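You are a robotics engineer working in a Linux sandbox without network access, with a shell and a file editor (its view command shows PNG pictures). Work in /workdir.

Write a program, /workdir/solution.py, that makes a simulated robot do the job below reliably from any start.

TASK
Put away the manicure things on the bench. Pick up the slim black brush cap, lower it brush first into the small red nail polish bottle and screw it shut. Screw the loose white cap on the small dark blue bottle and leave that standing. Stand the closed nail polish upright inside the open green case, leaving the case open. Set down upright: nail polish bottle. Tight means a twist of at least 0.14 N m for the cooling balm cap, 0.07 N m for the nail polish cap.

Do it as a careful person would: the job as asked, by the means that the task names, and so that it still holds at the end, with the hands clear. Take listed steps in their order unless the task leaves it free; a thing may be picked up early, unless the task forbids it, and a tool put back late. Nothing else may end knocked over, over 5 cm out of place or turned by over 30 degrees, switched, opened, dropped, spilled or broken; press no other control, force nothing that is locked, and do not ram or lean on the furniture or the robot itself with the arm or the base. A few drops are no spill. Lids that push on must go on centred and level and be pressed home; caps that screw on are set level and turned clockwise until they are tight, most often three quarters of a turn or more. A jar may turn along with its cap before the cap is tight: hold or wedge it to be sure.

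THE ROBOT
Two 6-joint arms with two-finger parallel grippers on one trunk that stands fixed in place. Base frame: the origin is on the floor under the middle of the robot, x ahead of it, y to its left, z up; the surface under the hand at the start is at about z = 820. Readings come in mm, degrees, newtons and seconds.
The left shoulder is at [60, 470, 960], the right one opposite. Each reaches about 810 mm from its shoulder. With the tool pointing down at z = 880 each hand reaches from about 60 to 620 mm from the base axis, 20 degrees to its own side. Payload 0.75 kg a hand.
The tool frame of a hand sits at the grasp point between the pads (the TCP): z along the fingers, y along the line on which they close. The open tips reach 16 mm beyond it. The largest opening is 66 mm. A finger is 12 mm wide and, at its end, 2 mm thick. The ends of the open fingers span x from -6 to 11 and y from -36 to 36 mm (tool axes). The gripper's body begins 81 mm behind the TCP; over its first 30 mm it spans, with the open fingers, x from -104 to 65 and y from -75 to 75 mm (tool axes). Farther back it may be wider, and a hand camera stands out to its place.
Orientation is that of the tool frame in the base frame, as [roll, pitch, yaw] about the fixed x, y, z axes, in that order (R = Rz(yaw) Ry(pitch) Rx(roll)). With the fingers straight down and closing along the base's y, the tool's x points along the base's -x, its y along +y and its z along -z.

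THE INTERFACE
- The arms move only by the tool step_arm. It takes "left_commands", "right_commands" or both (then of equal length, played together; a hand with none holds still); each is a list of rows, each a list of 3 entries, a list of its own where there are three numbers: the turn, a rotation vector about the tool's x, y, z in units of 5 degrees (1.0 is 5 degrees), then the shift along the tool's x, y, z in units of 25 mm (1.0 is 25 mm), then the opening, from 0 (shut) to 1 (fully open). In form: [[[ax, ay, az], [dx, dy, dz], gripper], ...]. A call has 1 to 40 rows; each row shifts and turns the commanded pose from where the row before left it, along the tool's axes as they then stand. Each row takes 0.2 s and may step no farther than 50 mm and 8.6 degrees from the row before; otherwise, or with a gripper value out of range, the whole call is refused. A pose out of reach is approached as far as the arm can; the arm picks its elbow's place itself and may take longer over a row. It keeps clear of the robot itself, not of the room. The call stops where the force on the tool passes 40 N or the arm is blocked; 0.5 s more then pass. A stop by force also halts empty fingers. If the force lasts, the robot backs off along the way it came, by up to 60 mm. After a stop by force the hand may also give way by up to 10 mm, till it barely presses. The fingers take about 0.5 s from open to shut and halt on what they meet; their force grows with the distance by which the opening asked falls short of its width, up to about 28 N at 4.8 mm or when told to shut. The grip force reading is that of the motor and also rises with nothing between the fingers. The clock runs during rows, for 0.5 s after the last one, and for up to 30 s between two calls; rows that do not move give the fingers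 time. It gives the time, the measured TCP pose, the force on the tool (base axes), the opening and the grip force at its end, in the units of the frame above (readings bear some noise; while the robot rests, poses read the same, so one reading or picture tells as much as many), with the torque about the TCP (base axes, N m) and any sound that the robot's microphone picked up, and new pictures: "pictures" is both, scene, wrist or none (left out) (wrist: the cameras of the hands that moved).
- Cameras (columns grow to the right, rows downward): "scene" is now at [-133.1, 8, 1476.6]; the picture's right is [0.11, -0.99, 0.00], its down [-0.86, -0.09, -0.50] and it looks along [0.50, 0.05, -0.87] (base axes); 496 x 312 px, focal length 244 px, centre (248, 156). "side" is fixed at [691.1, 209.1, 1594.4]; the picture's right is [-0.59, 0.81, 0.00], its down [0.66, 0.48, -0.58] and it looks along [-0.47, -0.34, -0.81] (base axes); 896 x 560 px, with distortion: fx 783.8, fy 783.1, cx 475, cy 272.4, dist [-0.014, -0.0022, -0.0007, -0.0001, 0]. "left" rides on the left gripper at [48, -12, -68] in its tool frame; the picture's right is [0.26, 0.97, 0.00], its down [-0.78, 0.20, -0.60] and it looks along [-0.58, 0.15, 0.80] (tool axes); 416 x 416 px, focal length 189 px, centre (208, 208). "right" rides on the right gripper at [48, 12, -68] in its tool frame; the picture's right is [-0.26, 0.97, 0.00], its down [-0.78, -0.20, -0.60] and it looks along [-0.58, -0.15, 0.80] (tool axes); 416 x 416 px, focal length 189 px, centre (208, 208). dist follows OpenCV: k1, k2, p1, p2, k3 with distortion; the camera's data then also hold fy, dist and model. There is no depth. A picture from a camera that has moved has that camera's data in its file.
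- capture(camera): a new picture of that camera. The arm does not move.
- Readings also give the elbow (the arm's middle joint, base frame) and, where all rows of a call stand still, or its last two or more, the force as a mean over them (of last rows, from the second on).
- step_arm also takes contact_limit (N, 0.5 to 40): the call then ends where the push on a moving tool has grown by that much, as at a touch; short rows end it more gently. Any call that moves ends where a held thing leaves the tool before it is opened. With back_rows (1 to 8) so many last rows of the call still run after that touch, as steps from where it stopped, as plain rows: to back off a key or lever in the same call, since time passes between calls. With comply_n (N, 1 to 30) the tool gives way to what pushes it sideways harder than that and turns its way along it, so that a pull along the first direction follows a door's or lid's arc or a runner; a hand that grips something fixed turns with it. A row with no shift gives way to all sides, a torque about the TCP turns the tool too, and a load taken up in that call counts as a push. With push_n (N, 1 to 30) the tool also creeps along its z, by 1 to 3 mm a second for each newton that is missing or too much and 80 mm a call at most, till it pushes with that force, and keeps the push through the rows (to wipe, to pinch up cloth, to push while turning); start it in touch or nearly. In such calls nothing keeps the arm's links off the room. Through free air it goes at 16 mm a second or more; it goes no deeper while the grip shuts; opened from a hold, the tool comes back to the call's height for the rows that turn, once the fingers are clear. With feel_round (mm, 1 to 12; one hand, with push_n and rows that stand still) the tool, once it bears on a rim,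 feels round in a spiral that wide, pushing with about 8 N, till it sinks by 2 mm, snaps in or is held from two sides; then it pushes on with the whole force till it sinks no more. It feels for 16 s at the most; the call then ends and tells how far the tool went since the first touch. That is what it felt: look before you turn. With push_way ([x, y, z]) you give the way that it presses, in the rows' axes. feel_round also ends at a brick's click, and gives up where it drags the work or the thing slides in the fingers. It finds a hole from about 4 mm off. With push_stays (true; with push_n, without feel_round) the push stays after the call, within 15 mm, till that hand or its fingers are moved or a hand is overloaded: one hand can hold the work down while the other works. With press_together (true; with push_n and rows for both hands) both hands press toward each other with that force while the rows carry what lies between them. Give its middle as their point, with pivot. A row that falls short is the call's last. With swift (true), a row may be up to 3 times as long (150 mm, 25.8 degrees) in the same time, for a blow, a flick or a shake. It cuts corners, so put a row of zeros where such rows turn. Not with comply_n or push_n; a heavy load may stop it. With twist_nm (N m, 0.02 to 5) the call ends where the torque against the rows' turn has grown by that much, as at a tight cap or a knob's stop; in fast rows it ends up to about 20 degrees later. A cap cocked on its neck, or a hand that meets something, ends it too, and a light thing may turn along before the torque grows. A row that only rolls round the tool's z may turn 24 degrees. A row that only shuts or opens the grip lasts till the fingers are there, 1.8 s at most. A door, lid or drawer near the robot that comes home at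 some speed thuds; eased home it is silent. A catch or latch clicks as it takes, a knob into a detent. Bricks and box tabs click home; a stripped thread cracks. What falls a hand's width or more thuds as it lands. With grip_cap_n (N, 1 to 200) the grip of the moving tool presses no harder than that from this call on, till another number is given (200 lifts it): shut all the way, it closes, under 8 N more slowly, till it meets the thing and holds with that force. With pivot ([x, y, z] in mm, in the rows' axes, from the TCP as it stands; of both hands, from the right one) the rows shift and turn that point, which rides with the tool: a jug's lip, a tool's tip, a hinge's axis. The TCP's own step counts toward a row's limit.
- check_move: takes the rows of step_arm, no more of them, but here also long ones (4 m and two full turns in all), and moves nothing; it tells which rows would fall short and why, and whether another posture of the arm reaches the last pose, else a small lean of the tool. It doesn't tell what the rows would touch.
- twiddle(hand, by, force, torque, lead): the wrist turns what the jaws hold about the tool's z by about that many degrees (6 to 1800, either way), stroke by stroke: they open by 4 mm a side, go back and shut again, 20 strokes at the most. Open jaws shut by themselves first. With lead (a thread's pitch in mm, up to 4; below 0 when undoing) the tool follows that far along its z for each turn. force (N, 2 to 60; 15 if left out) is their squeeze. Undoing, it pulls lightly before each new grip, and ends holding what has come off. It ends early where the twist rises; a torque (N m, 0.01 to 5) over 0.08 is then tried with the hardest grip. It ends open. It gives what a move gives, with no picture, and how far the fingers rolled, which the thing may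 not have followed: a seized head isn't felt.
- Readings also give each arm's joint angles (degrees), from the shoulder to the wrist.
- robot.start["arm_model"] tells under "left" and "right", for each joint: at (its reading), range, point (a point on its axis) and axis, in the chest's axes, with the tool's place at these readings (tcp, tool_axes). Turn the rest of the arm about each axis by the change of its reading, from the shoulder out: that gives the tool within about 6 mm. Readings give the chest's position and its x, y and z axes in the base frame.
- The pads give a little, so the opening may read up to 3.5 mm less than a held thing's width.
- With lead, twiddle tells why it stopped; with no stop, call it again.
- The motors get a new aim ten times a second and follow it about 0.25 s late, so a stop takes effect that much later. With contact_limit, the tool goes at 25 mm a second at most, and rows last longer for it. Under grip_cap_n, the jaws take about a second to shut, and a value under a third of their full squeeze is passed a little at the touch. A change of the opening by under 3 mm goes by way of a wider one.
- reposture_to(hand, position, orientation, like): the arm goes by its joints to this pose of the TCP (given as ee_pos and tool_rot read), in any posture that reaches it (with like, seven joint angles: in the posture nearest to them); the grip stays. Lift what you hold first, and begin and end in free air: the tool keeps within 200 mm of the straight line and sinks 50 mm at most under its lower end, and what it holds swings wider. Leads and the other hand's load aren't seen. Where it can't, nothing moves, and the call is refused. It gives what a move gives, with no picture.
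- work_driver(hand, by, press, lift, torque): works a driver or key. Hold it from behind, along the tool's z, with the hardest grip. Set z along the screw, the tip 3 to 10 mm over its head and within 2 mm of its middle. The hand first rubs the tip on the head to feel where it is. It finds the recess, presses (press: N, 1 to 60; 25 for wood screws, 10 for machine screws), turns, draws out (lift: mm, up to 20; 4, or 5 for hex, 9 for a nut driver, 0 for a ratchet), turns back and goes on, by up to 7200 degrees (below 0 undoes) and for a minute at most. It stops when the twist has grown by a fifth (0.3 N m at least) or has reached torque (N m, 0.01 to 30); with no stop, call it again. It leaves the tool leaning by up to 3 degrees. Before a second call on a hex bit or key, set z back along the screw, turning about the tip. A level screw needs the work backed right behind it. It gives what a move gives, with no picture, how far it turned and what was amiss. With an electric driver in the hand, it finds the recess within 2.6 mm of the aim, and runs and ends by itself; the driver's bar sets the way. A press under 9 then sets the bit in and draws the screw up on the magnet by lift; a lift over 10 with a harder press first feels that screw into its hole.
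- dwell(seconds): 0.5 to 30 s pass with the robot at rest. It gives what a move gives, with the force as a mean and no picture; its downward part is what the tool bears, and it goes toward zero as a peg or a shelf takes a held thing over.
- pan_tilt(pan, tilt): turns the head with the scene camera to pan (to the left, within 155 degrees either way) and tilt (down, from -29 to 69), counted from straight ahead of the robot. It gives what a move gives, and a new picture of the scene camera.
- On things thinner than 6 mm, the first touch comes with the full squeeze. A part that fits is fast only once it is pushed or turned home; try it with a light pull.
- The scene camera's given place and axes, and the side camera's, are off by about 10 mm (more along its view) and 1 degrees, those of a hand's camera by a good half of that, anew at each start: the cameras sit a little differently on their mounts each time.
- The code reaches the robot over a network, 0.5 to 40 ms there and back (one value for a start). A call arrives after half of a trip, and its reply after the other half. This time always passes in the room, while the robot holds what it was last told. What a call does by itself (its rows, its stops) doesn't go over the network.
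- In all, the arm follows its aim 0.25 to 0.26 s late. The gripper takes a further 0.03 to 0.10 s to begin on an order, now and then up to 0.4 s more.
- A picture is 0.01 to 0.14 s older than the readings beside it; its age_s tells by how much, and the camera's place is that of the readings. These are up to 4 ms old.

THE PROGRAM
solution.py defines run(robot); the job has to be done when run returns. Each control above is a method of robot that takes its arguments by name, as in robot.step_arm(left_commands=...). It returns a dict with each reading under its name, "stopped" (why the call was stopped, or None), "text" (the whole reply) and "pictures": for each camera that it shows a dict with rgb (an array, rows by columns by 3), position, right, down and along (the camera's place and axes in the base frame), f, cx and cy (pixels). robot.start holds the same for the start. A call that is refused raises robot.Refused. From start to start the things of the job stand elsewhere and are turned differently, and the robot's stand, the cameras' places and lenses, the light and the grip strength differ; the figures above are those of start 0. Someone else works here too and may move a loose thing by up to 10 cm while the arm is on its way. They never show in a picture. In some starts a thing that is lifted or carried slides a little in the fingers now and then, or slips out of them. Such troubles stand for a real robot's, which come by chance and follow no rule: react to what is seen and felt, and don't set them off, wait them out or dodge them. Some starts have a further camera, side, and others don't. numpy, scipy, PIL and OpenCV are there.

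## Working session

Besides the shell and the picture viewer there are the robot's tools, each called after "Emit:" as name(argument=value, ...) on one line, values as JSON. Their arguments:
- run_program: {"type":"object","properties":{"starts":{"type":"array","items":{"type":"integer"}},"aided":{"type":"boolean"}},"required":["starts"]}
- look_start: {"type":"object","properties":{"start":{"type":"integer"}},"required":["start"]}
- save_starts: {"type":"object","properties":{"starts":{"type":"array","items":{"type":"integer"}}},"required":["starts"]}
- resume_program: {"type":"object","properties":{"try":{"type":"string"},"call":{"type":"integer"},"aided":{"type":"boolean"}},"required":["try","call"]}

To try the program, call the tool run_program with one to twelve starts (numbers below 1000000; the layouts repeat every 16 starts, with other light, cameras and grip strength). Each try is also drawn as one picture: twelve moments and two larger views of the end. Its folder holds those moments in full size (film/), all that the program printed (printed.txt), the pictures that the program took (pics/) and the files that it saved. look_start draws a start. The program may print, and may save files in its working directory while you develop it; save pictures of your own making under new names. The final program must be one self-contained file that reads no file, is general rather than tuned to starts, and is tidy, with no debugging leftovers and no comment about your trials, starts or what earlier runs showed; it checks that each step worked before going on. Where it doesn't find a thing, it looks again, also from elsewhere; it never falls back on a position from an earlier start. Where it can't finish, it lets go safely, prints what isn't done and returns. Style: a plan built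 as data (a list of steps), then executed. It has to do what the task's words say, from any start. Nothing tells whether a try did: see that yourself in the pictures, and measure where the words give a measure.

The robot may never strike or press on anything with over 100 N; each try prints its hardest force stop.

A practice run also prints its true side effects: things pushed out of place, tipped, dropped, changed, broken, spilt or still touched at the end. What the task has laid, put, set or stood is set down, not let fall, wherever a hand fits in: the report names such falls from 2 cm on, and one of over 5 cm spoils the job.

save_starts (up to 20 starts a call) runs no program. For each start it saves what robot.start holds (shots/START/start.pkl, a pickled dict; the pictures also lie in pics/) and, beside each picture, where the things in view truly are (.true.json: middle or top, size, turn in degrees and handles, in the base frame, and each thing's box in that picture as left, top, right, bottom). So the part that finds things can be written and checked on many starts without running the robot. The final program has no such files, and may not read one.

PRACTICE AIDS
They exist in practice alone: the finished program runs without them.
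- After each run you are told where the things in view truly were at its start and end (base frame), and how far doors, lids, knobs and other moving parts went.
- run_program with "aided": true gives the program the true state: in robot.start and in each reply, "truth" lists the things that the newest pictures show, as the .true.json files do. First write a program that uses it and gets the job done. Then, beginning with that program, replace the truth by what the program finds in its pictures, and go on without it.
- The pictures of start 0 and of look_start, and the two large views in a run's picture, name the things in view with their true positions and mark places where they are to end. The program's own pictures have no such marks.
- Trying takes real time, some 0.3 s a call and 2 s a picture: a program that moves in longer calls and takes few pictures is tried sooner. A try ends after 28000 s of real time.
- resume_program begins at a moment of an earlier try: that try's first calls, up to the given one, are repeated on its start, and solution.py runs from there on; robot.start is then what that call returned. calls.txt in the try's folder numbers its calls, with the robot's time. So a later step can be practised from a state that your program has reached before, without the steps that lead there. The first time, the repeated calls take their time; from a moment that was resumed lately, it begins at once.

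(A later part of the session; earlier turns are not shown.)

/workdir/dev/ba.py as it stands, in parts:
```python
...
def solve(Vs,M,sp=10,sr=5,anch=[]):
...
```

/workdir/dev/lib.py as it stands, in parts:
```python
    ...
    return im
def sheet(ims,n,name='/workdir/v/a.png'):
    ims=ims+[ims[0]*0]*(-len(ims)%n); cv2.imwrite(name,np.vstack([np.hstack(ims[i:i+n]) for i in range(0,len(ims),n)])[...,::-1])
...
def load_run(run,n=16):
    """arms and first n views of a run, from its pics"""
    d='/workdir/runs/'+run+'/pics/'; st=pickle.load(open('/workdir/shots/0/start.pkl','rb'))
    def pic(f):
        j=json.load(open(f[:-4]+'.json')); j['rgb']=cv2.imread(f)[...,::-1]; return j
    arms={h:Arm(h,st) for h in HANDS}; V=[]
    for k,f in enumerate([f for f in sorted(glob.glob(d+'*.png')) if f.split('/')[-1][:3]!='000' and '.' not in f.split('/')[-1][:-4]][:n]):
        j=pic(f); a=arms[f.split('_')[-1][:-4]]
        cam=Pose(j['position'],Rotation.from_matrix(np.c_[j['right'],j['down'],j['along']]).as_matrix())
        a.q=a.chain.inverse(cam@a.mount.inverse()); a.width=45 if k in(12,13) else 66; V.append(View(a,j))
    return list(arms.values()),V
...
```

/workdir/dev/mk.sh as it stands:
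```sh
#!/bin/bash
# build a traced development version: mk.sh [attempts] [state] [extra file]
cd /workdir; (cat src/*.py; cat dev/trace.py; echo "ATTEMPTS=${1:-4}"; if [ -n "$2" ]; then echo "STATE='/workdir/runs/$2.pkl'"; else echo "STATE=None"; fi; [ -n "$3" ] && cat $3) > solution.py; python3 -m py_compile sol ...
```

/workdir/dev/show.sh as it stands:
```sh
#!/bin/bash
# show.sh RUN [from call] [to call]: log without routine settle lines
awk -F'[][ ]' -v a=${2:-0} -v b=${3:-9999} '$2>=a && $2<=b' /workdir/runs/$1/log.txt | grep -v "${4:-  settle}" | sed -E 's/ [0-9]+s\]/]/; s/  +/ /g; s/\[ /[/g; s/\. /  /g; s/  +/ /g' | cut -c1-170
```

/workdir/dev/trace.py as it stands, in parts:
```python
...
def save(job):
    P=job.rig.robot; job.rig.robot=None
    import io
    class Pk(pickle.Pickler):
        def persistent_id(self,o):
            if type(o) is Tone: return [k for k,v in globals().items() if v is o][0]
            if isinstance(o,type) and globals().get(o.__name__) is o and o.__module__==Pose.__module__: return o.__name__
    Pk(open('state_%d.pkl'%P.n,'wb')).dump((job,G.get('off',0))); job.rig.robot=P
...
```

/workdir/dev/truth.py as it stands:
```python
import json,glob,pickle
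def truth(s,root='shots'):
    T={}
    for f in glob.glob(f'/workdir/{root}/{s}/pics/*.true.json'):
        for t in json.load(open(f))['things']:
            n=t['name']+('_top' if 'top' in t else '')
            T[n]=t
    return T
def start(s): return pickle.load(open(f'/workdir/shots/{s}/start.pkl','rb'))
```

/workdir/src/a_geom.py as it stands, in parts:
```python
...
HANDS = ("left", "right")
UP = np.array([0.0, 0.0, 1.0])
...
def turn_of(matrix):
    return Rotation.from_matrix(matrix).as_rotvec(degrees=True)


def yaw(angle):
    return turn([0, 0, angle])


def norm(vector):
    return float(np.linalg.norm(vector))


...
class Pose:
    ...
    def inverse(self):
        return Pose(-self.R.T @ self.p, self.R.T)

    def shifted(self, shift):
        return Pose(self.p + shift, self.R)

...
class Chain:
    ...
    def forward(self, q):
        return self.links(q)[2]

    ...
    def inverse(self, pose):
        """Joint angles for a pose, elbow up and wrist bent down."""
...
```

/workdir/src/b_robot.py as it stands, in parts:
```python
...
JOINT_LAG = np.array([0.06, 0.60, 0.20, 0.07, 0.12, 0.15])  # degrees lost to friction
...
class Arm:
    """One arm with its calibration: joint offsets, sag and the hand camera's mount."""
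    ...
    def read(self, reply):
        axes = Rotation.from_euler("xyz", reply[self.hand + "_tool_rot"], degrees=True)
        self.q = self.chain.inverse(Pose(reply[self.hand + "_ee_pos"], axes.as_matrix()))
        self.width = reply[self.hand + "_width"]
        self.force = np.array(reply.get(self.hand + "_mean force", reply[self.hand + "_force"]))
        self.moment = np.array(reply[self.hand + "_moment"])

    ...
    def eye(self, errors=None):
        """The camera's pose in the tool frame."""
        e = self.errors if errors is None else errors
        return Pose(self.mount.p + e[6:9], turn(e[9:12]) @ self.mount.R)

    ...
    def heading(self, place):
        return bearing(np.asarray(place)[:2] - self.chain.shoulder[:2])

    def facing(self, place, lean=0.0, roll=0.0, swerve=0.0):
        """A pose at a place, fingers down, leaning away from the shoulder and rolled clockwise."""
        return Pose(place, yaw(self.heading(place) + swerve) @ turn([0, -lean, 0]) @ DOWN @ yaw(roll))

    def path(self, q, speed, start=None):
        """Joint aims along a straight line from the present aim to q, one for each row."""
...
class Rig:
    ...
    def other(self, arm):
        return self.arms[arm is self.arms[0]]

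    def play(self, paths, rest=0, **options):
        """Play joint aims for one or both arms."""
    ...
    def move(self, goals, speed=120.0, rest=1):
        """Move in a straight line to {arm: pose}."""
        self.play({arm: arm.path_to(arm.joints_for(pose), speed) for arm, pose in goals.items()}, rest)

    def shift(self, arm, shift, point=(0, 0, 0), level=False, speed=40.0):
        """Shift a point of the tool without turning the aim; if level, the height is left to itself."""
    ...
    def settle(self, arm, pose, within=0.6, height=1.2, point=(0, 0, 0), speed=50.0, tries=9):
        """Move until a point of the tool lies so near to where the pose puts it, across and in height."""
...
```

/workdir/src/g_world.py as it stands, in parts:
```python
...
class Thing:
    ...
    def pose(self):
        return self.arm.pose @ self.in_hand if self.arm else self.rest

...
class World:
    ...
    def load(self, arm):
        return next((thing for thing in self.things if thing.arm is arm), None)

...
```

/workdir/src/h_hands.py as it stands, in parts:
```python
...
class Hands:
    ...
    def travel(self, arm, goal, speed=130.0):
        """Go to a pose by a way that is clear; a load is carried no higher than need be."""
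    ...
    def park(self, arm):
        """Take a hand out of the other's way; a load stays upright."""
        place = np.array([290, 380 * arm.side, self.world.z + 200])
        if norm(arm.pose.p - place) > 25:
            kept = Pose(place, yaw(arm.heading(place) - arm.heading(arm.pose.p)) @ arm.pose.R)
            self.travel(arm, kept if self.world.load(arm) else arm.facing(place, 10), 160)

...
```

```bash
cd /workdir; grep -h "  tight" runs/02[45]*/log.txt | sed -E 's/.*tight (True|False) . \[[^]]*\] q6 (-?[0-9]+) F\[[^]]*\]/\1 \2/' | cut -c1-200; grep -c "enter False" runs/025*/log.txt; grep -n "TROUBLE\|==" runs/025_start40/log.txt | cut -c1-100
```

```text
True -141 w13.9 10 29 27 33 26 [1.0, 9.0]
True 137 w21.4 10 25 26 19 25 14 33 21 14 11 18 25 21 30 29 54 56 [56.0, -167.0]
True -109 w14.5 4 24 2 27 10 12 25 14 17 19 7 5 12 31 5 28 8 7 26 13 28 11 11 28 10 22 3 23 [179.0, -7.0]
True -108 w21.9 5 11 26 26 18 21 18 19 18 23 27 23 43 24 21 38 24 38 38 34 17 35 24 42 30 47 23 52 [101.0, 6.0]
True -141 w13.9 25 6 21 13 17 14 12 17 10 21 32 14 39 [93.0, 42.0]
True 143 w21.5 6 3 28 24 29 11 33 39 42 27 35 41 [22.0, 124.0]
True -89 w13.8 12 21 19 26 13 18 18 10 25 10 13 14 19 16 10 11 11 14 15 18 16 15 13 11 17 13 13 13 14 12 7 10 10 16 11 14 35 17 12 10 [-92.0, 54.0]
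True -150 w21.8 27 30 7 32 37 15 40 43 45 39 [-116.0, -4.0]
True -157 w13.9 5 31 31 33 32 [-2.0, 44.0]
True -143 w21.6 24 5 31 11 36 13 17 47 20 23 48 22 40 70 [-14.0, 56.0]
True -135 w13.5 11 8 9 10 3 32 10 7 10 32 17 36 14 16 [6.0, 17.0]
True -130 w21.5 6 11 9 23 12 18 18 21 21 41 22 23 23 23 37 36 37 37 42 51 [-154.0, -103.0]
True -88 w13.9 17 19 18 15 10 15 12 11 15 20 22 18 21 15 23 9 24 11 14 20 12 13 23 30 11 10 17 [92.0, 2.0]
True -140 w21.6 2 9 4 30 35 22 40 23 39 38 40 35 [36.0, 141.0]
True -110 w14.2 16 8 7 27 20 6 15 31 28 [101.0, -15.0]
True 132 w21.5 9 -1 29 6 26 11 29 13 37 19 39 20 34 25 39 52 30 49 [92.0, 119.0]
True -142 w13.6 5 6 4 8 24 19 13 14 32 13 21 42 [-7.0, 13.0]
True -136 w21.4 3 27 3 9 12 16 16 18 35 24 21 29 55 64 [166.0, 140.0]
True -106 w13.9 8 6 27 6 33 19 32 36 [-1.0, -19.0]
True 140 w21.8 -1 22 23 26 30 31 27 31 24 25 21 17 33 40 40 58 54 [83.0, 115.0]
runs/025_start35/log.txt:0
runs/025_start36/log.txt:0
runs/025_start37/log.txt:1
runs/025_start38/log.txt:4
runs/025_start40/log.txt:6
runs/025_start41/log.txt:0
7:[24 24s] == (from 0) look over the bench
23:[51 65s] == (from 24) make room for the nail polish
47:[91 106s] == (from 51) lower the brush cap into the nail polish
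62:[110 141s] == (from 91) screw the brush cap on
78:[152 199s] == (from 110) tighten the brush cap
86:[163 219s] == (from 152) set the nail polish down
135:[252 295s] TROUBLE put the white cap on the blue bottle : the white cap does not find the neck
136:[252 295s] == (from 163) put the white cap on the blue bottle
158:[296 332s] == (from 252) put the white cap on the blue bottle
163:[304 346s] == (from 296) screw the white cap on
175:[331 387s] == (from 304) tighten the white cap
183:[342 407s] == (from 331) leave the blue bottle standing in its place
201:[368 445s] == (from 342) stand the nail polish in the case
204:[384 460s] == (from 368) see that the blue bottle still stands
207:[386 466s] == (from 384) take the hands away
```

```bash
cd /workdir; ls runs/025_start40 | grep -v state_ | tr '\n' ' '; ls runs/025_start40/pics | tail -4; ls runs/025_start40/film | head -30 | tr '\n' ' '; dev/show.sh 025_start40 163 296 | grep -v "blue bottle \[" | head -64
```

```text
calls.txt cases.pkl film film.png log.txt pics printed.txt sheet0.png sheet1.png sheet2.png solution.py 423_left.json
423_left.png
424_right.json
424_right.png
00_0s.png 01_33s.png 02_56s.png 03_74s.png 04_101s.png 05_129s.png 06_166s.png 07_211s.png 08_271s.png 09_317s.png 10_392s.png 11_466s.png [163] fit 0.93 nail polish [315.6 -70 0 ] tilt0.0 | err[0.1 -0.2 0.8] tilt0 yaw-108.0 
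[163] == (from 152) set the nail polish down
[163] plan white cap 0.29 right lean0 q6 121 h11 0.4s
[164] travel r [339.9 -3 90.1] q6 121 F[1 2 5.] w41.0 off [1.4 0.4 12.1] 0.1s
[165] fit 0.89 white cap [338.5 -3.8 0 ] tilt0.0 | err[0 -0 -0.3] tilt0 yaw-90.0 
[171] grip r [338.2 -4.3 16 ] q6 121 F[6 9 9.] w21.9
[176] travel r [382.3 -89.5 110.5] q6 -159 F[15 18 1.] w21.9 off [-0.9 0.4 4.7] 0.4s
[178] travel l [430 80.2 68.4] q6 -100 F[4 -2 5.] w66.0 off [4.2 0.3 -1.6] 0.1s
[180] fit 0.95 white cap [382.6 -90.2 95.3] tilt0.6 inhand[-0.1 -0 -2 ] a0.2 w21.9 | err[0.1 -0.5 -1 ] tilt1 yaw-179.0 
[185] fit 0.90 white cap [383.2 -90 72.5] tilt0.7 inhand[-0.1 0 -2 ] a0.2 w21.9 | err[-0.2 -0.3 -0.8] tilt0 yaw-179.0 
[187] enter False (0, 0, 0) foot -0.6 r [385 -88.8 83.1] q6 -160 F[8 9 18.] w21.9
[190] fit 0.95 white cap [383.3 -92 70.1] tilt0.8 inhand[0 0 -2.] a0.2 w21.9 | err[-0.2 -0.3 -1.2] tilt0 yaw-179.0 
[197] fit 0.90 white cap [382.2 -90.6 72.3] tilt0.7 inhand[-0.1 0 -2 ] a0.2 w21.9 | err[-0.3 0.1 -1 ] tilt0 yaw-179.0 
[199] enter False (-1.7, 0, 0) foot -1.0 r [383 -90 82.7] q6 -159 F[10 10 15.] w21.9
[202] fit 0.97 white cap [380.4 -92.7 68 ] tilt0.9 inhand[0.1 0 -2 ] a0.2 w21.9 | err[-0.1 -0.1 -1.3] tilt1 yaw-179.0 
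[207] fit 0.94 white cap [384 -89.6 71.5] tilt0.8 inhand[-0 -0 -2.] a0.2 w21.9 | err[0.5 0.1 -0.8] tilt1 yaw-179.0 
[218] fit 0.97 white cap [385.3 -89.2 70.8] tilt0.6 inhand[-0 0 -2.] a0.2 w21.9 | err[-0.2 -0.5 -0.5] tilt0 yaw-179.0 
[220] enter False (1.7, 0, 0) foot -0.4 r [385.8 -88.3 83.4] q6 -160 F[3 5 18.] w21.9
[223] fit 0.95 white cap [384 -90.5 69.5] tilt0.8 inhand[0 0 -2.] a0.2 w21.9 | err[0.5 0.1 -0.8] tilt0 yaw-179.0 
[234] fit 0.91 white cap [382.6 -88.3 71 ] tilt0.6 inhand[-0.1 -0 -2 ] a0.2 w21.9 | err[0.2 -0.6 -1.3] tilt0 yaw-179.0 
[238] fit 0.97 white cap [383.2 -87.9 71.6] tilt0.8 inhand[-0.1 -0 -2 ] a0.2 w21.9 | err[-0.3 -0.2 -0.7] tilt0 yaw-179.0 
[240] enter False (0, -1.7, 0) foot -0.5 r [384.9 -87 83.3] q6 -159 F[9 11 17.] w21.9
[243] fit 0.95 white cap [383.3 -89.1 72 ] tilt0.8 inhand[-0.1 -0 -2 ] a0.2 w21.9 | err[-0.2 -0.4 -1.3] tilt0 yaw-178.0 
[247] fit 0.95 white cap [385.5 -90.6 72.5] tilt0.8 inhand[-0 0 -2.] a0.2 w21.9 | err[0.1 0.1 -0.8] tilt0 yaw-179.0 
[249] enter False (0, 1.7, 0) foot -0.6 r [386.7 -89.5 83.2] q6 -160 F[9 11 18.] w21.9
[252] TROUBLE put the white cap on the blue bottle : the white cap does not find the neck
[252] == (from 163) put the white cap on the blue bottle
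[253] travel l [287.4 377.9 204.4] q6 -0 F[9 -5 4.] w66.0 off [-2.6 -2.1 4.4] 0.1s
[254] travel r [385.1 -88.5 111.2] q6 -158 F[9 10 2.] w21.9 off [0.7 0.6 5.4] 0.1s
[256] travel l [428.6 83.8 69.7] q6 -101 F[4 -1 5.] w66.0 off [2.4 3 -0.3] 0.1s
[258] fit 0.97 white cap [384.7 -88.7 95.2] tilt0.8 inhand[-0.2 0 -2 ] a0.2 w21.9 | err[0.2 0 -1.1] tilt1 yaw-179.0 
[267] fit 0.94 white cap [384.1 -89.1 71.1] tilt0.7 inhand[-0 0 -2.] a0.2 w21.9 | err[-0.4 -0.4 -1.2] tilt1 yaw-178.0 
[269] enter False (0, 0, 0) foot -0.4 r [386.3 -87 83.3] q6 -159 F[11 11 13.] w21.9
[272] fit 0.93 white cap [383 -90.7 69.2] tilt0.2 inhand[0.1 0 -2 ] a0.2 w21.9 | err[-0.4 0.1 -0.1] tilt1 yaw-178.0 
[283] fit 0.91 white cap [382.5 -90.4 70.4] tilt0.1 inhand[-0.1 -0 -2 ] a0.2 w21.9 | err[0 0.4 -0.9] tilt1 yaw-178.0 
[288] fit 0.96 white cap [382.9 -90.1 70.9] tilt0.2 inhand[-0.1 -0 -2 ] a0.2 w21.9 | err[0.5 -0.3 -0.4] tilt1 yaw-178.0 
[289] enter True (-1.7, 0, 0) foot -4.3 r [383.3 -89.5 79.5] q6 -159 F[3 4 6.] w21.9
[294] lower True foot -0.5 r [386.1 -87.3 71.8] q6 -159 F[10 10 12.] w21.9
[296] == (from 252) put the white cap on the blue bottle
```

```bash
cd /workdir; dev/show.sh 025_start40 176 220 zzz | grep -v "white cap \[" | cut -c1-110| head -24;  dev/show.sh 025_start40 283 296 zzz| cut -c1-120; echo; dev/show.sh 025_start38 100 200 | grep -A60 "plan white" | grep "fit\|enter" | cut -c1-130 | head -30
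```

```text
[176] travel r [382.3 -89.5 110.5] q6 -159 F[15 18 1.] w21.9 off [-0.9 0.4 4.7] 0.4s
[177] fit 0.93 blue bottle [383.4 -89.9 0 ] tilt0.0 | err[-0 -0.1 -0.1] tilt0 yaw-59.0 
[178] travel l [430 80.2 68.4] q6 -100 F[4 -2 5.] w66.0 off [4.2 0.3 -1.6] 0.1s
[180] fit 0.94 blue bottle [383.5 -90.1 0 ] tilt0.0 | err[0.1 -0.3 -0.1] tilt0 yaw-59.0 
[183] settle r [383.3 -90.1 88.5] q6 -159 F[-13 -13 -1.] w21.9 off [-0.4 0.1 0.7]
[185] fit 0.84 blue bottle [383.7 -89.8 0 ] tilt0.0 | err[0.2 -0 -0.1] tilt0 yaw-59.0 
[187] enter False (0, 0, 0) foot -0.6 r [385 -88.8 83.1] q6 -160 F[8 9 18.] w21.9
[190] fit 0.84 blue bottle [383.7 -89.9 0 ] tilt0.0 | err[0.3 -0.1 -0.1] tilt0 yaw-59.0 
[195] settle r [382.3 -90.7 88.3] q6 -159 F[3 4 4.] w21.9 off [0.1 0.3 0.5]
[197] fit 0.87 blue bottle [384 -89.9 0 ] tilt0.0 | err[0.6 -0.1 -0.1] tilt0 yaw-59.0 
[199] enter False (-1.7, 0, 0) foot -1.0 r [383 -90 82.7] q6 -159 F[10 10 15.] w21.9
[202] fit 0.80 blue bottle [382.5 -90.7 0 ] tilt0.0 | err[0.1 0.1 -0.1] tilt2 yaw-59.0 
[205] settle r [384 -89.8 87.5] q6 -160 F[-13 -14 -2.] w21.9 off [0.1 0.3 -0.3]
[207] fit 0.83 blue bottle [383.9 -89.7 0 ] tilt0.0 | err[0.4 0.1 -0.1] tilt0 yaw-59.0 
[216] settle r [385.3 -89.3 86.8] q6 -159 F[6 5 3.] w21.9 off [-0.1 -0.3 -1 ]
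[218] fit 0.85 blue bottle [383.9 -89.6 0 ] tilt0.0 | err[0.4 0.2 -0.1] tilt0 yaw-59.0 
[220] enter False (1.7, 0, 0) foot -0.4 r [385.8 -88.3 83.4] q6 -160 F[3 5 18.] w21.9
[283] fit 0.91 white cap [382.5 -90.4 70.4] tilt0.1 inhand[-0.1 -0 -2 ] a0.2 w21.9 | err[0 0.4 -0.9] tilt1 yaw-178.0 
[283] fit 0.83 blue bottle [384.5 -88.9 0 ] tilt0.0 | err[0.1 -0.1 -0.1] tilt0 yaw-59.0 
[286] settle r [382.9 -90.1 86.9] q6 -159 F[-9 -9 -4.] w21.9 off [-0.1 -0.4 -0.9]
[288] fit 0.96 white cap [382.9 -90.1 70.9] tilt0.2 inhand[-0.1 -0 -2 ] a0.2 w21.9 | err[0.5 -0.3 -0.4] tilt1 yaw-178.0 
[288] fit 0.86 blue bottle [384.5 -88.9 0 ] tilt0.0 | err[0 -0.1 -0.1] tilt0 yaw-59.0 
[289] enter True (-1.7, 0, 0) foot -4.3 r [383.3 -89.5 79.5] q6 -159 F[3 4 6.] w21.9
[289] settle r [383.3 -89.5 79.5] q6 -159 F[3 4 6.] w21.9 off [-1.1 -0.4 1.2]
[294] lower True foot -0.5 r [386.1 -87.3 71.8] q6 -159 F[10 10 12.] w21.9
[296] == (from 252) put the white cap on the blue bottle

[129] fit 0.88 white cap [339.2 52.1 0 ] tilt0.0 | err[0 -0.3 -0.3] tilt0 yaw-90.0 
[138] fit 0.90 blue bottle [475.6 150.3 0 ] tilt0.0 | err[0.5 -0.1 -0.1] tilt0 yaw159.0 
[141] fit 0.97 white cap [476.2 148.5 99.9] tilt1.4 inhand[-0.9 -0 -1.6] a0.2 w21.8 | err[0 0.2 -1.4] tilt2 yaw90.0 
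[141] fit 0.92 blue bottle [475.8 150.3 0 ] tilt0.0 | err[0.7 -0.1 -0.1] tilt0 yaw159.0 
[145] fit 0.96 white cap [475.5 150.6 71.1] tilt2.1 inhand[-0.9 -0 -1.6] a0.2 w21.8 | err[0.2 0.4 -1.3] tilt3 yaw90.0 
[145] fit 0.96 blue bottle [476 150 0.] tilt0.0 | err[0.8 -0.4 -0.1] tilt0 yaw159.0 
[150] fit 0.96 white cap [475.9 150.3 71.6] tilt1.9 inhand[-0.9 -0 -1.6] a0.2 w21.8 | err[-0.4 0.1 -1.7] tilt2 yaw90.0 
[150] fit 0.96 blue bottle [475.9 150.2 0 ] tilt0.0 | err[0.7 -0.3 -0.1] tilt0 yaw159.0 
[152] enter False (0, 0, 0) foot -0.8 l [477.6 148.6 83.4] q6 160 F[15 -11 14.] w21.8
[155] fit 0.98 white cap [473.7 151.6 69.7] tilt1.6 inhand[-0.8 -0 -1.6] a0.2 w21.8 | err[-0.5 0.3 -1.6] tilt1 yaw91.0 
[155] fit 0.94 blue bottle [475.8 149.9 0 ] tilt0.0 | err[0.7 -0.6 -0.1] tilt0 yaw159.0 
[158] fit 0.97 white cap [474.7 150.9 72 ] tilt1.8 inhand[-0.8 -0 -1.6] a0.2 w21.8 | err[0.4 -0.3 -1.3] tilt1 yaw91.0 
[158] fit 0.96 blue bottle [475.9 150.1 0 ] tilt0.0 | err[0.7 -0.4 -0.1] tilt0 yaw159.0 
[160] enter False (-1.7, 0, 0) foot -0.6 l [476.6 149.8 83.7] q6 160 F[15 -12 14.] w21.8
[163] fit 0.97 white cap [472.6 152.9 68.2] tilt1.5 inhand[-0.6 -0 -1.6] a0.2 w21.8 | err[0.3 -0.3 -1.1] tilt1 yaw91.0 
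[163] fit 0.94 blue bottle [475.9 149.9 0 ] tilt0.0 | err[-0.2 -0.5 -0.1] tilt0 yaw159.0 
[168] fit 0.95 white cap [476.6 148.5 71.7] tilt1.6 inhand[-0.8 -0 -1.6] a0.2 w21.8 | err[0.3 0.3 -1.6] tilt1 yaw91.0 
[168] fit 0.93 blue bottle [476 149.8 0 ] tilt0.0 | err[-0.1 -0.7 -0.1] tilt0 yaw159.0 
[170] enter False (1.7, 0, 0) foot -1.0 l [477.7 146.8 83.2] q6 160 F[13 -10 14.] w21.6
[173] fit 0.94 white cap [475.7 148.7 72.2] tilt1.9 inhand[-0.7 -0 -1.6] a0.2 w21.6 | err[0.4 -0.5 -1.2] tilt1 yaw91.0 
[173] fit 0.98 blue bottle [476.1 149.9 0 ] tilt0.0 | err[-0.1 -0.6 -0.1] tilt0 yaw159.0 
[182] fit 0.97 white cap [477.6 150.8 72.2] tilt1.8 inhand[-0.7 -0 -1.6] a0.2 w21.6 | err[0.4 -0.4 -1.2] tilt0 yaw91.0 
[182] fit 0.91 blue bottle [476.1 149.7 0 ] tilt0.0 | err[-0.1 -0.8 -0.1] tilt0 yaw159.0 
[184] enter False (0, -1.7, 0) foot -0.8 l [478.9 149.9 83.4] q6 160 F[16 -11 14.] w21.6
[187] fit 0.96 white cap [475.2 152.3 70.5] tilt1.7 inhand[-0.8 -0 -1.6] a0.2 w21.6 | err[-0.1 0.1 -1.8] tilt0 yaw91.0 
[187] fit 0.94 blue bottle [476.2 149.8 0 ] tilt0.0 | err[0.1 -0.6 -0.1] tilt0 yaw159.0 
[197] fit 0.95 white cap [474.5 148.8 71.1] tilt1.8 inhand[-0.6 -0 -1.6] a0.2 w21.6 | err[0.2 -0.4 -1.2] tilt0 yaw91.0 
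[197] fit 0.98 blue bottle [476.3 149.7 0 ] tilt0.0 | err[0.1 -0.8 -0.1] tilt0 yaw159.0 
[199] enter True (0, 1.7, 0) foot -5.8 l [474.8 150.2 78.5] q6 160 F[4 -3 6.] w21.6
```

```bash
cd /workdir/dev; grep -l "id[0-9]\|id%" *.py; cat a9.py | head -40; python3 -c "
import pickle
for i in range(3):
    d=pickle.load(open(f'id{i}.pkl','rb')); print(type(d),len(d)); x=d[3] if isinstance(d,list) else d; print({k:(str(v)[:60]) for k,v in x.items()} if isinstance(x,dict) else [str(v)[:80] for v in x])
"
```

```text
a10.py
a11.py
a12.py
e4.py
e5.py
e6.py
exec(open('/workdir/dev/lib.py').read())
D={s:calibrated(s) for s in (0,6,10,12,14)}
def red(p): return Shape(35,[np.vstack([cushion(p[0],p[1],p[2],0,p[6]),cushion(p[0],p[1],p[2],2),cushion(p[0],p[1],p[2],p[3]),cushion(p[0],p[1],p[2],p[3]+2,p[7]),cushion(p[0],p[1],p[2],p[5],p[4])])],[-1,1,0],[(cushion(p[0],p[1],p[2],p[5],p[4]),[1,0,0])])
def blue(p): return Shape(68,[lathe((p[6],0),(p[0],2),(p[0],p[1]),(p[2],p[1]+5),(11.5,p[3])),lathe((p[4],52),(p[4],p[5]))],[1,0,-1],weakest=.07)
def black(p): return Shape(60,[lathe((p[0],p[1]),(p[0],p[2]-1.5),(p[3],p[2]))],[.33,.33,.33])
def white(p): return Shape(18,[lathe((p[0],0),(p[0],p[1]))],[.33,.33,.33],[(ring(p[2],p[1]),[.33,.33,.33])],weakest=.05,either_way=True)
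def case(p):
    lid=Pose([0,p[4],p[5]],turn([-p[6],0,0]))
    return Shape(36,[np.vstack([rounded(p[0],p[1],p[2],0),rounded(p[0],p[1],p[2],p[3])]),lid(np.vstack([rounded(p[0],p[1],p[2],z) for z in(p[7],p[8])])+[0,-p[4],0])],[.5,-1,.5],weakest=.05)
S={'nail polish bottle':(red,[14.5,13.5,2.5,28,.27,35,.95,.9]),'cooling balm bottle':(blue,[16,38,14.5,48,8.5,68,15]),'nail polish cap':(black,[7.4,30,60,6.5]),'cooling balm cap':(white,[11.5,18,11.3]),'travel soap case':(case,[50,34,12,36,34,38,120,-1,1])}
ims=[]
for n,(mk,p) in S.items():
    p=np.array(p,float); p0=p.copy(); G=[]
    for s,(arms,Vs,z) in D.items():
        t=truth(s)[n]; P=np.r_[t['centre'][:2],z]
        vs=[v for v in Vs if v.inside(v.project(P+[0,0,20]),25) and norm(v.camera.p-P)<330 and (P-v.camera.p)@v.camera.R[:,2]>0 and (v.width>60)]
        G.append([vs,P,t['yaw'],np.zeros(3)])
    for it in range(5):
        sh=mk(p); E=[]; shs=[]
        for g in G:
            vs,P,yw,x=g; place=lambda x,v:Pose(P+[x[0],x[1],0],yaw(yw+x[2]))
            g[3],share=fit_shape(sh,vs,place,[10,10,10 if mk in(red,case) else .01],(7,4,3,2) if it==0 else (2,),x); shs.append(share)
        def res(p):
            sh=mk(p); r=[]
            for (vs,P,yw,x),ee in zip(G,E):
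                for v,e in zip(vs,ee):
                    po=Pose(P+[x[0],x[1],0],yaw(yw+x[2]))
                    for kind,(found,normals) in e:
                        pts=(sh.parts+[a for a,b in sh.rims])[kind]
                        r.append((v.project(po(pts))@normals.T).max(0)-(found*normals).sum(1))
            return np.concatenate(r)/.6
        for vs,P,yw,x in G:
            ee=[]
            for v in vs:
                e=[]
                for k,(pts,sp,nr,cue) in enumerate(outline(sh,Pose(P+[x[0],x[1],0],yaw(yw+x[2])),v)):
                    if len(pts): f,rise=find_edges(v.rgb@cue,sp,nr,3 if it<2 else 2,sh.either_way); g=rise>sh.weakest; e.append((k,(f[g],nr[g])))
                ee.append(e)
            E.append(ee)
        p,_=least_squares(res,p,np.where(p0<1,.1,2)*np.where(p0<=0,10,1),2,1.,centre=p0)
<class 'list'> 170
{'tag': 'wait', 'n': '0', 't': '29.7', 'left': "{'aim': array([35.83984359, 19.34262468, 83.03473025,  1.249", 'right': "{'aim': array([37.63443215, 19.68736069, 82.74764286, -0.366"}
<class 'list'> 210
['0', '[ 3.91554917e+01  1.63957499e+01  8.53906891e+01 -2.04308188e-01\n  7.66134882e+0', '[ 402.5 -192.   970.1]', '[0.53 1.38 5.15]', '[-0.26  0.23  0.01]']
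<class 'list'> 56
['[ 0.09295901  0.31939689 -5.31724474  0.4420359 ]', '[-0.44712125 -1.01301168 -0.12072851  0.44142276]', '[ 0.37471671 -0.86126309  1.372591    0.54066255]', '[ 0.16342658 -0.33656125  0.28283503  0.44137236]']
```

```bash
cd /workdir/dev; cat > e14.py <<'EOF'
def experiment(job):
    rig=job.rig; rng=np.random.default_rng(0); D=[]
    for arm,places in ((rig.arms[1],[(340,-130),(380,-80),(400,-40)]),(rig.arms[0],[(340,130),(390,60)])):
        job.hands.park(rig.other(arm))
        for xy in places:
            job.hands.travel(arm,arm.facing([*xy,job.world.z+125],roll=-160)); c=arm.pose.p
            for n in range(70):
                step=rng.normal(size=3)*[1,1,2.5]*rng.choice([.5,1,2])+0.15*(c-arm.pose.p)
                aim=arm.chain.forward(arm.aim); q0,F0,M0=arm.q.copy(),arm.force.copy(),arm.moment.copy()
                rig.play({arm:arm.path(arm.chain.inverse(aim.shifted(step)),40)})
                D.append((arm.hand,q0,F0,M0,step,arm.q.copy(),arm.force.copy(),arm.moment.copy()))
    pickle.dump(D,open('moves.pkl','wb'))
PLAN=[('exp',experiment)]
EOF
cd ..; dev/mk.sh 1 025_start40/state_163 dev/e14.py
```

```text
(no output)
```

Emit:
resume_program(try="025_start40", call=163)

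```text
start 40: the program ran to its end; ended at 501 s after 356 calls; force stops 0; side effects: none; picture: runs/026_start40/film.png
truly, at the start (base frame, mm): nail polish bottle middle [448.0, -132.0, 837.0], turned -64.0 degrees; cooling balm bottle middle [385.0, -86.0, 854.0], turned -59.0 degrees; travel soap case top [372.0, 301.0, 823.0], turned -117.0 degrees; cooling balm cap middle [340.0, 0.0, 829.0], turned -90.0 degrees; nail polish cap middle [400.0, -200.0, 850.0], turned -90.0 degrees; travel soap case lid middle [418.0, 277.0, 887.0], turned to 120.0 degrees (shut 0.0, open 140.0); travel soap case middle [372.0, 301.0, 838.0], turned -117.0 degrees; hand soap pump middle [554.0, 250.0, 975.0], slid to -0.0 (shut 0.0, open 12.0); lipstick cap middle [540.0, -270.0, 871.0], turned -90.0 degrees; hand soap bottle middle [565.0, 250.0, 886.0], turned -90.0 degrees; makeup sponge middle [555.0, -200.0, 834.0]; lipstick middle [540.0, -270.0, 853.0], turned -90.0 degrees; mouthwash cap middle [555.0, 370.0, 982.0], turned -90.0 degrees; wax pot middle [590.0, -72.0, 864.0], turned -110.0 degrees; mouthwash bottle middle [555.0, 370.0, 904.0], turned -90.0 degrees; gel nail tip middle [640.0, 117.0, 849.0], turned -90.0 degrees
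truly, at the end (base frame, mm): nail polish bottle middle [317.0, -66.0, 837.0], turned -108.0 degrees; cooling balm bottle middle [385.0, -86.0, 854.0], turned -59.0 degrees; travel soap case top [372.0, 301.0, 823.0], turned -117.0 degrees; cooling balm cap middle [340.0, 0.0, 829.0], turned -90.0 degrees; nail polish cap middle [317.0, -66.0, 858.0], turned -79.0 degrees; travel soap case lid middle [418.0, 277.0, 887.0], turned to 120.0 degrees (shut 0.0, open 140.0); hand soap pump middle [554.0, 250.0, 975.0], slid to -0.0 (shut 0.0, open 12.0); wax pot middle [590.0, -72.0, 864.0], turned -110.0 degrees; travel soap case middle [372.0, 301.0, 838.0], turned -117.0 degrees; hand soap bottle middle [565.0, 250.0, 886.0], turned -90.0 degrees; gel nail tip middle [640.0, 117.0, 849.0], turned -90.0 degrees; gel nail tip middle [640.0, 136.0, 849.0], turned -90.0 degrees; gel nail tip middle [640.0, 155.0, 849.0], turned -90.0 degrees; gel nail tip middle [640.0, 174.0, 849.0], turned -90.0 degrees; nail tip stand middle [640.0, 155.0, 833.0], turned -90.0 degrees; middle bench drawer middle [460.0, 149.0, 669.0], slid to 0.0 (shut 0.0, open 400.0)
truly, parts that move: travel soap case lid turns from 0 (shut) to 140 (open) degrees: 120 at the start, 120 to 120 on the way, 120 at the end; hand soap pump slides from 0 (shut) to 12 (open) mm: -0 at the start, -0 to -0 on the way, -0 at the end; sprung arm of the tongs turns from 0 (shut) to 12 (open) degrees: 12 at the start, 12 to 12 on the way, 12 at the end; toothbrush key slides from 0 (shut) to 3 (open) mm: -0 at the start, -0 to -0 on the way, -0 at the end; wax warmer dial turns from 0 (shut) to 180 (open) degrees: 0 at the start, 0 to 0 on the way, 0 at the end; right bench drawer slides from 0 (shut) to 400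 (open) mm: 0 at the start, 0 to 0 on the way, 0 at the end; middle bench drawer slides from 0 (shut) to 400 (open) mm: 0 at the start, 0 to 0 on the way, 0 at the end
The job is done.
```

```bash
cd /workdir/dev; cat > a33.py <<'EOF'
from lib import *
import matplotlib; matplotlib.use('Agg'); import matplotlib.pyplot as plt
st=pickle.load(open('/workdir/shots/0/start.pkl','rb')); A={h:Arm(h,st) for h in HANDS}
D=pickle.load(open('/workdir/runs/026_start40/moves.pkl','rb'))
def jac(ch,q):
    P=ch.forward(q); J=[]
    for e in np.eye(6):
        Q=ch.forward(q+.01*e); J.append(np.r_[(Q.p-P.p)/1000,np.radians(turn_of(Q.R@P.R.T))]/np.radians(.01))
    return np.array(J)
R=[]
for h,q0,F0,M0,step,q1,F1,M1 in D:
    ch=A[h].chain; t0=-jac(ch,q0)@np.r_[F0,M0]; t1=-jac(ch,q1)@np.r_[F1,M1]
    da=ch.inverse(ch.forward(q0).shifted(step))-q0
    R.append((t0,t1,da,q1-q0))
R=np.array(R); np.save('/workdir/v/R.npy',R)
fig,ax=plt.subplots(3,4,figsize=(16,10))
for k,j in enumerate((0,1,2,4)):
    t0,t1,da,dq=R[:,:,j].T; c=np.arange(len(R))//70
    K=np.polyfit(da-dq,t1-t0,1)[0]; print(j,'K',K,'res',np.std(t1-t0-K*(da-dq))/K)
    ax[0,k].scatter(da-dq,t1-t0,s=6,c=c); ax[1,k].scatter(t0/K+da,dq,s=6,c=c); ax[2,k].scatter(dq,t1/K,s=6,c=c); ax[1,k].grid(); ax[2,k].grid()
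plt.tight_layout(); plt.savefig('/workdir/v/a.png',dpi=75)
EOF
python3 a33.py
```

```text
Traceback (most recent call last):
  File "/workdir/dev/a33.py", line 2, in <module>
    import matplotlib; matplotlib.use('Agg'); import matplotlib.pyplot as plt
    ^^^^^^^^^^^^^^^^^
ModuleNotFoundError: No module named 'matplotlib'
```

```bash
cd /workdir/dev; cat >> lib.py <<'EOF'
def scatter(x,y,c=None,title='',size=330):
    im=np.full((size,size,3),255,np.uint8); x,y=np.asarray(x),np.asarray(y); X=abs(x).max()*1.05; Y=abs(y).max()*1.05
    cv2.line(im,(size//2,0),(size//2,size),(200,)*3); cv2.line(im,(0,size//2),(size,size//2),(200,)*3)
    col=[(255,0,0),(0,150,0),(0,0,255),(200,150,0),(200,0,200),(0,0,0)]
    for i,(a,b) in enumerate(zip(x,y)): cv2.circle(im,(int(size/2*(1+a/X)),int(size/2*(1-b/Y))),1,col[int(c[i])%6 if c is not None else 5],-1)
    cv2.putText(im,'%s X%.2f Y%.2f'%(title,X,Y),(2,12),0,.42,(0,0,0),1); cv2.rectangle(im,(0,0),(size-1,size-1),(0,0,0)); return im
EOF
python3 - <<'EOF'
s=open('a33.py').read().replace("import matplotlib; matplotlib.use('Agg'); import matplotlib.pyplot as plt\n","")
s=s[:s.index('fig,ax')]+'''ims=[[],[],[]]
for k,j in enumerate((0,1,2,4)):
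    t0,t1,da,dq=R[:,:,j].T; c=np.arange(len(R))//70
    K=np.polyfit(da-dq,t1-t0,1)[0]; print(j,'K',K,'res',np.std(t1-t0-K*(da-dq))/K)
    ims[0].append(scatter(da-dq,t1-t0,c,'j%d dT/dslack'%j)); ims[1].append(scatter(t0/K+da,dq,c,'dq/slack')); ims[2].append(scatter(dq,t1/K,c,'left/dq'))
sheet(sum(ims,[]),4)
'''
open('a33.py','w').write(s)
EOF
python3 a33.py
```

```text
0 K 1.4321389492763579 res 0.29520569252427153
1 K -1.5814501724852499 res -1.3883046406652333
2 K 6.961419276507102 res 0.34649443851278067
4 K -4.5093361792412825 res -0.4519478736988856
```

View /workdir/v/a.png

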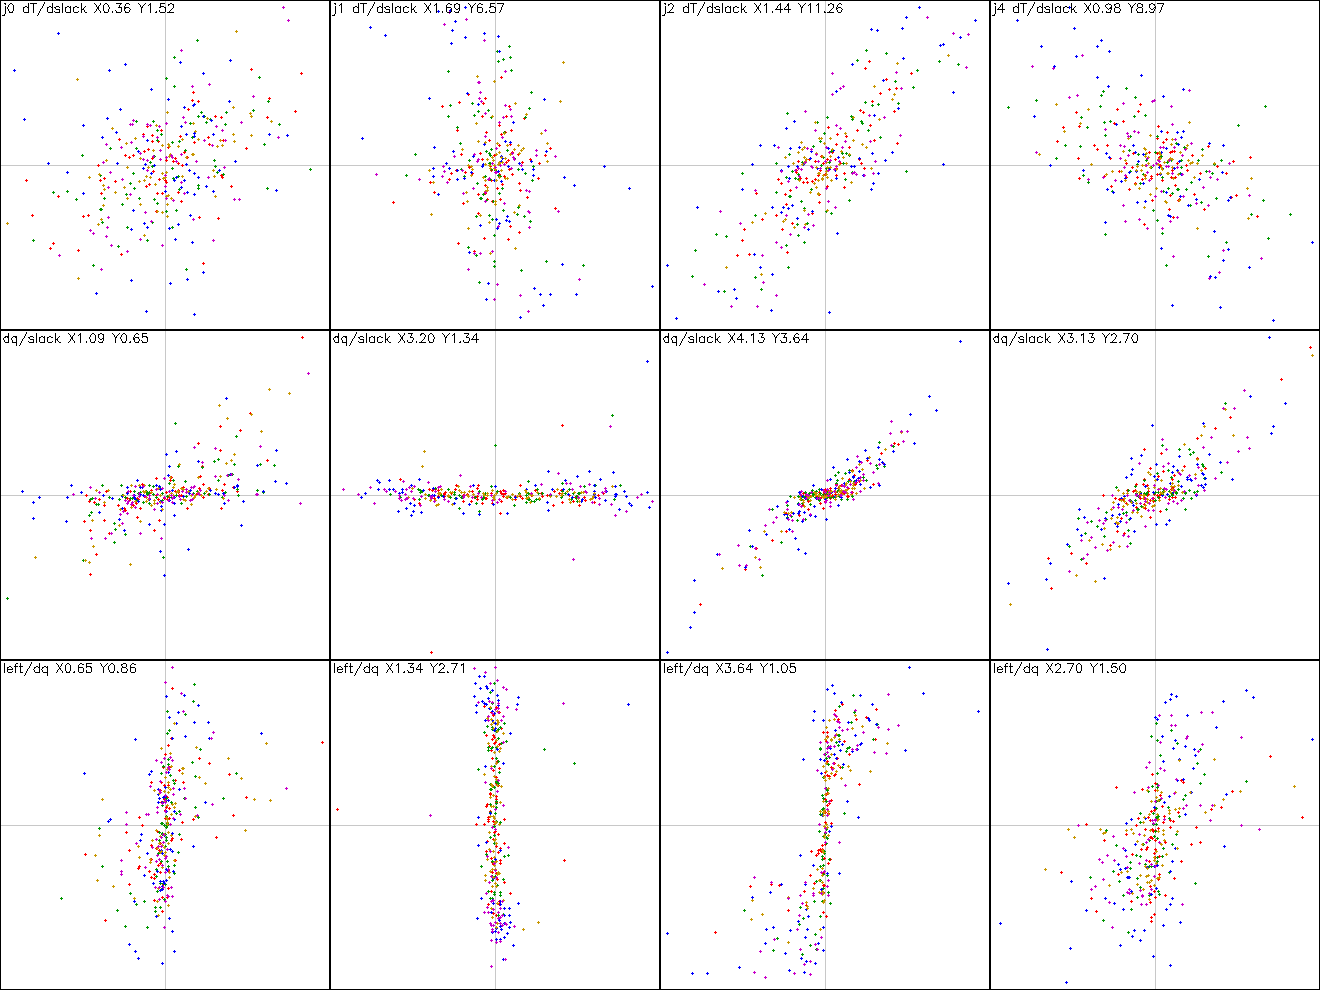

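```bash
cd /workdir/dev; cat > a34.py <<'EOF'
exec(open('a33.py').read().split('R=[]')[0])
def maps(ch,q,F,M):
    J=jac(ch,q); Jv=J[:,:3]
    return [-(Jv@F)[:3], -np.linalg.solve(Jv[:3].T,Jv.T@Jv@F), -(J@np.r_[F,-M])[:3]]
R=[];S=[]
for h,q0,F0,M0,step,q1,F1,M1 in D:
    ch=A[h].chain; da=ch.inverse(ch.forward(q0).shifted(step))-q0
    R.append((maps(ch,q0,F0,M0),maps(ch,q1,F1,M1))); S.append((da,q1-q0))
R=np.array(R); S=np.array(S); ds=S[:,0]-S[:,1]
for m in range(3):
    for j in range(3):
        dt=R[:,1,m,j]-R[:,0,m,j]; c,*_=np.linalg.lstsq(ds[:,[0,1,2,4]],dt,rcond=None); print(m,j,c,'res',np.std(dt-ds[:,[0,1,2,4]]@c).round(2),'of',dt.std().round(2))
print(np.array([d[7] for d in D]).std(0),np.array([d[6] for d in D]).std(0)); print(ds.std(0))
EOF
python3 a34.py
```

```text
0 0 [ 1.72 -0.19  0.1  -0.19] res 0.42 of 0.47
0 1 [-0.3   0.75  4.65 -0.42] res 1.54 of 2.57
0 2 [-0.27 -1.14  7.35  0.37] res 2.53 of 4.18
1 0 [ 1.99 -0.18  0.09 -0.19] res 0.46 of 0.52
1 1 [ 0.02  1.96  2.51 -0.41] res 0.71 of 1.33
1 2 [-0.92 -3.38 10.98  0.21] res 4.13 of 6.78
2 0 [ 1.83 -0.19  0.1  -0.23] res 0.43 of 0.49
2 1 [-0.41  0.81  4.58 -1.58] res 1.71 of 2.88
2 2 [-0.37 -1.08  7.28 -0.79] res 2.7 of 4.47
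[0.25 0.21 0.04] [7.83 9.48 4.57]
[0.11 0.36 0.44 0.04 0.29 0.12]
```

```bash
cd /workdir/dev; cat > a35.py <<'EOF'
exec(open('a33.py').read().split('R=[]')[0])
S=np.array([(A[h].chain.inverse(A[h].chain.forward(q0).shifted(step))-q0,q1-q0) for h,q0,F0,M0,step,q1,F1,M1 in D])
ims=[]
for j in (0,1,2,4):
    da,dq=S[:,:,j].T; X=[];Y=[];C=[]
    for b in range(5):
        s=np.cumsum(da[70*b:70*b+70]-dq[70*b:70*b+70]); pre=s+dq[70*b:70*b+70]; mid=(np.percentile(s,90)+np.percentile(s,10))/2
        X+=list(pre-mid); Y+=list(dq[70*b:70*b+70]); C+=[b]*70
    ims.append(scatter(X,Y,C,'j%d dq/true slack'%j))
    def sim(L,beta,gam):
        e=[];s=0
        for k in range(len(da)):
            if k%70==0: s=0
            p=s+da[k]; c=np.clip(p,-L,L); left=c*(1-beta); e.append(dq[k]-(p-left)); s=np.clip(left+gam*(p-left-dq[k]),-1.5*L,1.5*L)
        return np.std(e)
    r=sorted((sim(L,b,g),L,b,g) for L in (.04,.06,.1,.15,.2,.3,.4,.5,.6,.8,1,1.3) for b in (0,.05,.1,.2,.3) for g in (0,.5,1))
    print(j,np.round(r[0],3),np.round(next(x for x in r if x[2]==0 and x[3]==0),3),np.round(next(x for x in r if x[2]==0),3),'now',sim(JOINT_LAG[j],0,0).round(3))
sheet(ims,4)
EOF
python3 a35.py
```

```text
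0 [0.05 0.2  0.1  0.5 ] [0.05 0.15 0.   0.  ] [0.05 0.2  0.   0.5 ] now 0.08
1 [0.09 1.3  0.05 0.  ] [0.09 1.   0.   0.  ] [0.09 1.   0.   0.  ] now 0.138
2 [0.2 0.6 0.2 0.5] [0.22 0.4  0.   0.  ] [0.21 0.4  0.   0.5 ] now 0.29
4 [0.13 0.4  0.3  0.5 ] [0.15 0.3  0.   0.  ] [0.14 0.3  0.   0.5 ] now 0.191
```

View /workdir/v/a.png

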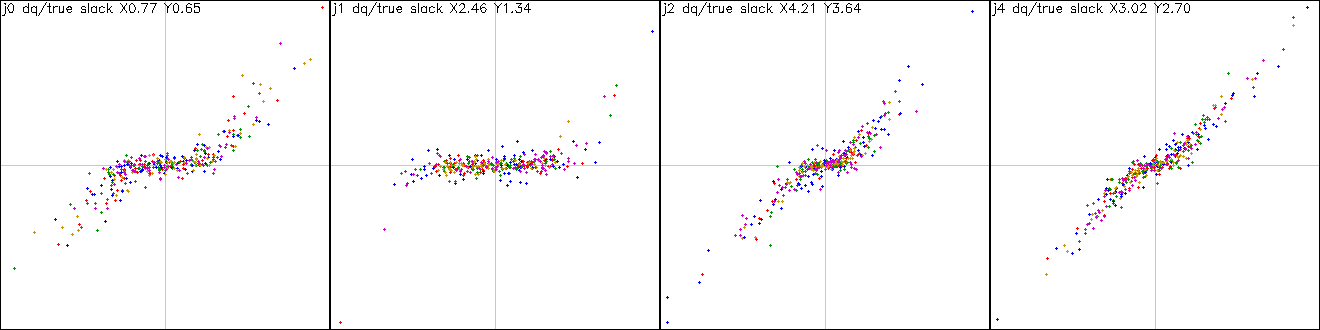

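```bash
cd /workdir/dev; cat > e15.py <<'EOF'
def experiment(job):
    global JOINT_LAG
    rig=job.rig; rng=np.random.default_rng(0); R=collections.defaultdict(list); P=G['P']
    LAGS=[np.array([0.06,0.60,0.20,0.07,0.12,0.15]),np.array([0.11,0.8,0.35,0.09,0.22,0.15])]
    def A(arm,goal):
        rig.settle(arm,goal.shifted(UP*4),.45,1.5,speed=40)
        rig.shift(arm,goal.p-UP*3-arm.pose.p,speed=20)
    def B(arm,goal):
        for _ in range(16):
            off=goal.p-arm.pose.p
            if off[2]>-4.5:
                if norm(off[:2])<.6 or _>10: break
                if off[2]>-2.5: rig.shift(arm,np.r_[off[:2],9],speed=20); continue
            rig.shift(arm,np.r_[off[:2],np.clip(off[2]+2.5,-max(3,-off[2]/2),-1)],speed=20)
        rig.shift(arm,goal.p-UP*3-arm.pose.p,speed=20)
    for arm,places in ((rig.arms[1],[(340,-130),(380,-80),(400,-50)]),(rig.arms[0],[(340,130),(390,60),(470,150)])):
        job.hands.park(rig.other(arm))
        for xy in places:
            goal=arm.facing([*xy,job.world.z+115],roll=-160); rad=yaw(arm.heading(goal.p))
            job.hands.travel(arm,goal.shifted(UP*25))
            for rep in range(2):
              for li,lag in enumerate(LAGS):
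                for name,f in (('A',A),('B',B)):
                    JOINT_LAG=lag
                    rig.move({arm:goal.shifted(UP*25+rng.normal(size=3)*[25,25,3])}); rig.move({arm:goal.shifted(UP*25)}); n=P.n
                    f(arm,goal); R[name,li].append(np.r_[(arm.pose.p-goal.p)@rad,P.n-n])
    for k,v in R.items():
        v=np.array(v); print(k,'rad',v[:,0].round(1),'tan sd %.2f z %.1f+-%.1f calls %.1f'%(np.sqrt((v[:,1]**2).mean()),v[:,2].mean(),v[:,2].std(),v[:,3].mean()))
PLAN=[('exp',experiment)]
EOF
cd ..; dev/mk.sh 1 025_start40/state_163 dev/e15.py
```

```text
(no output)
```

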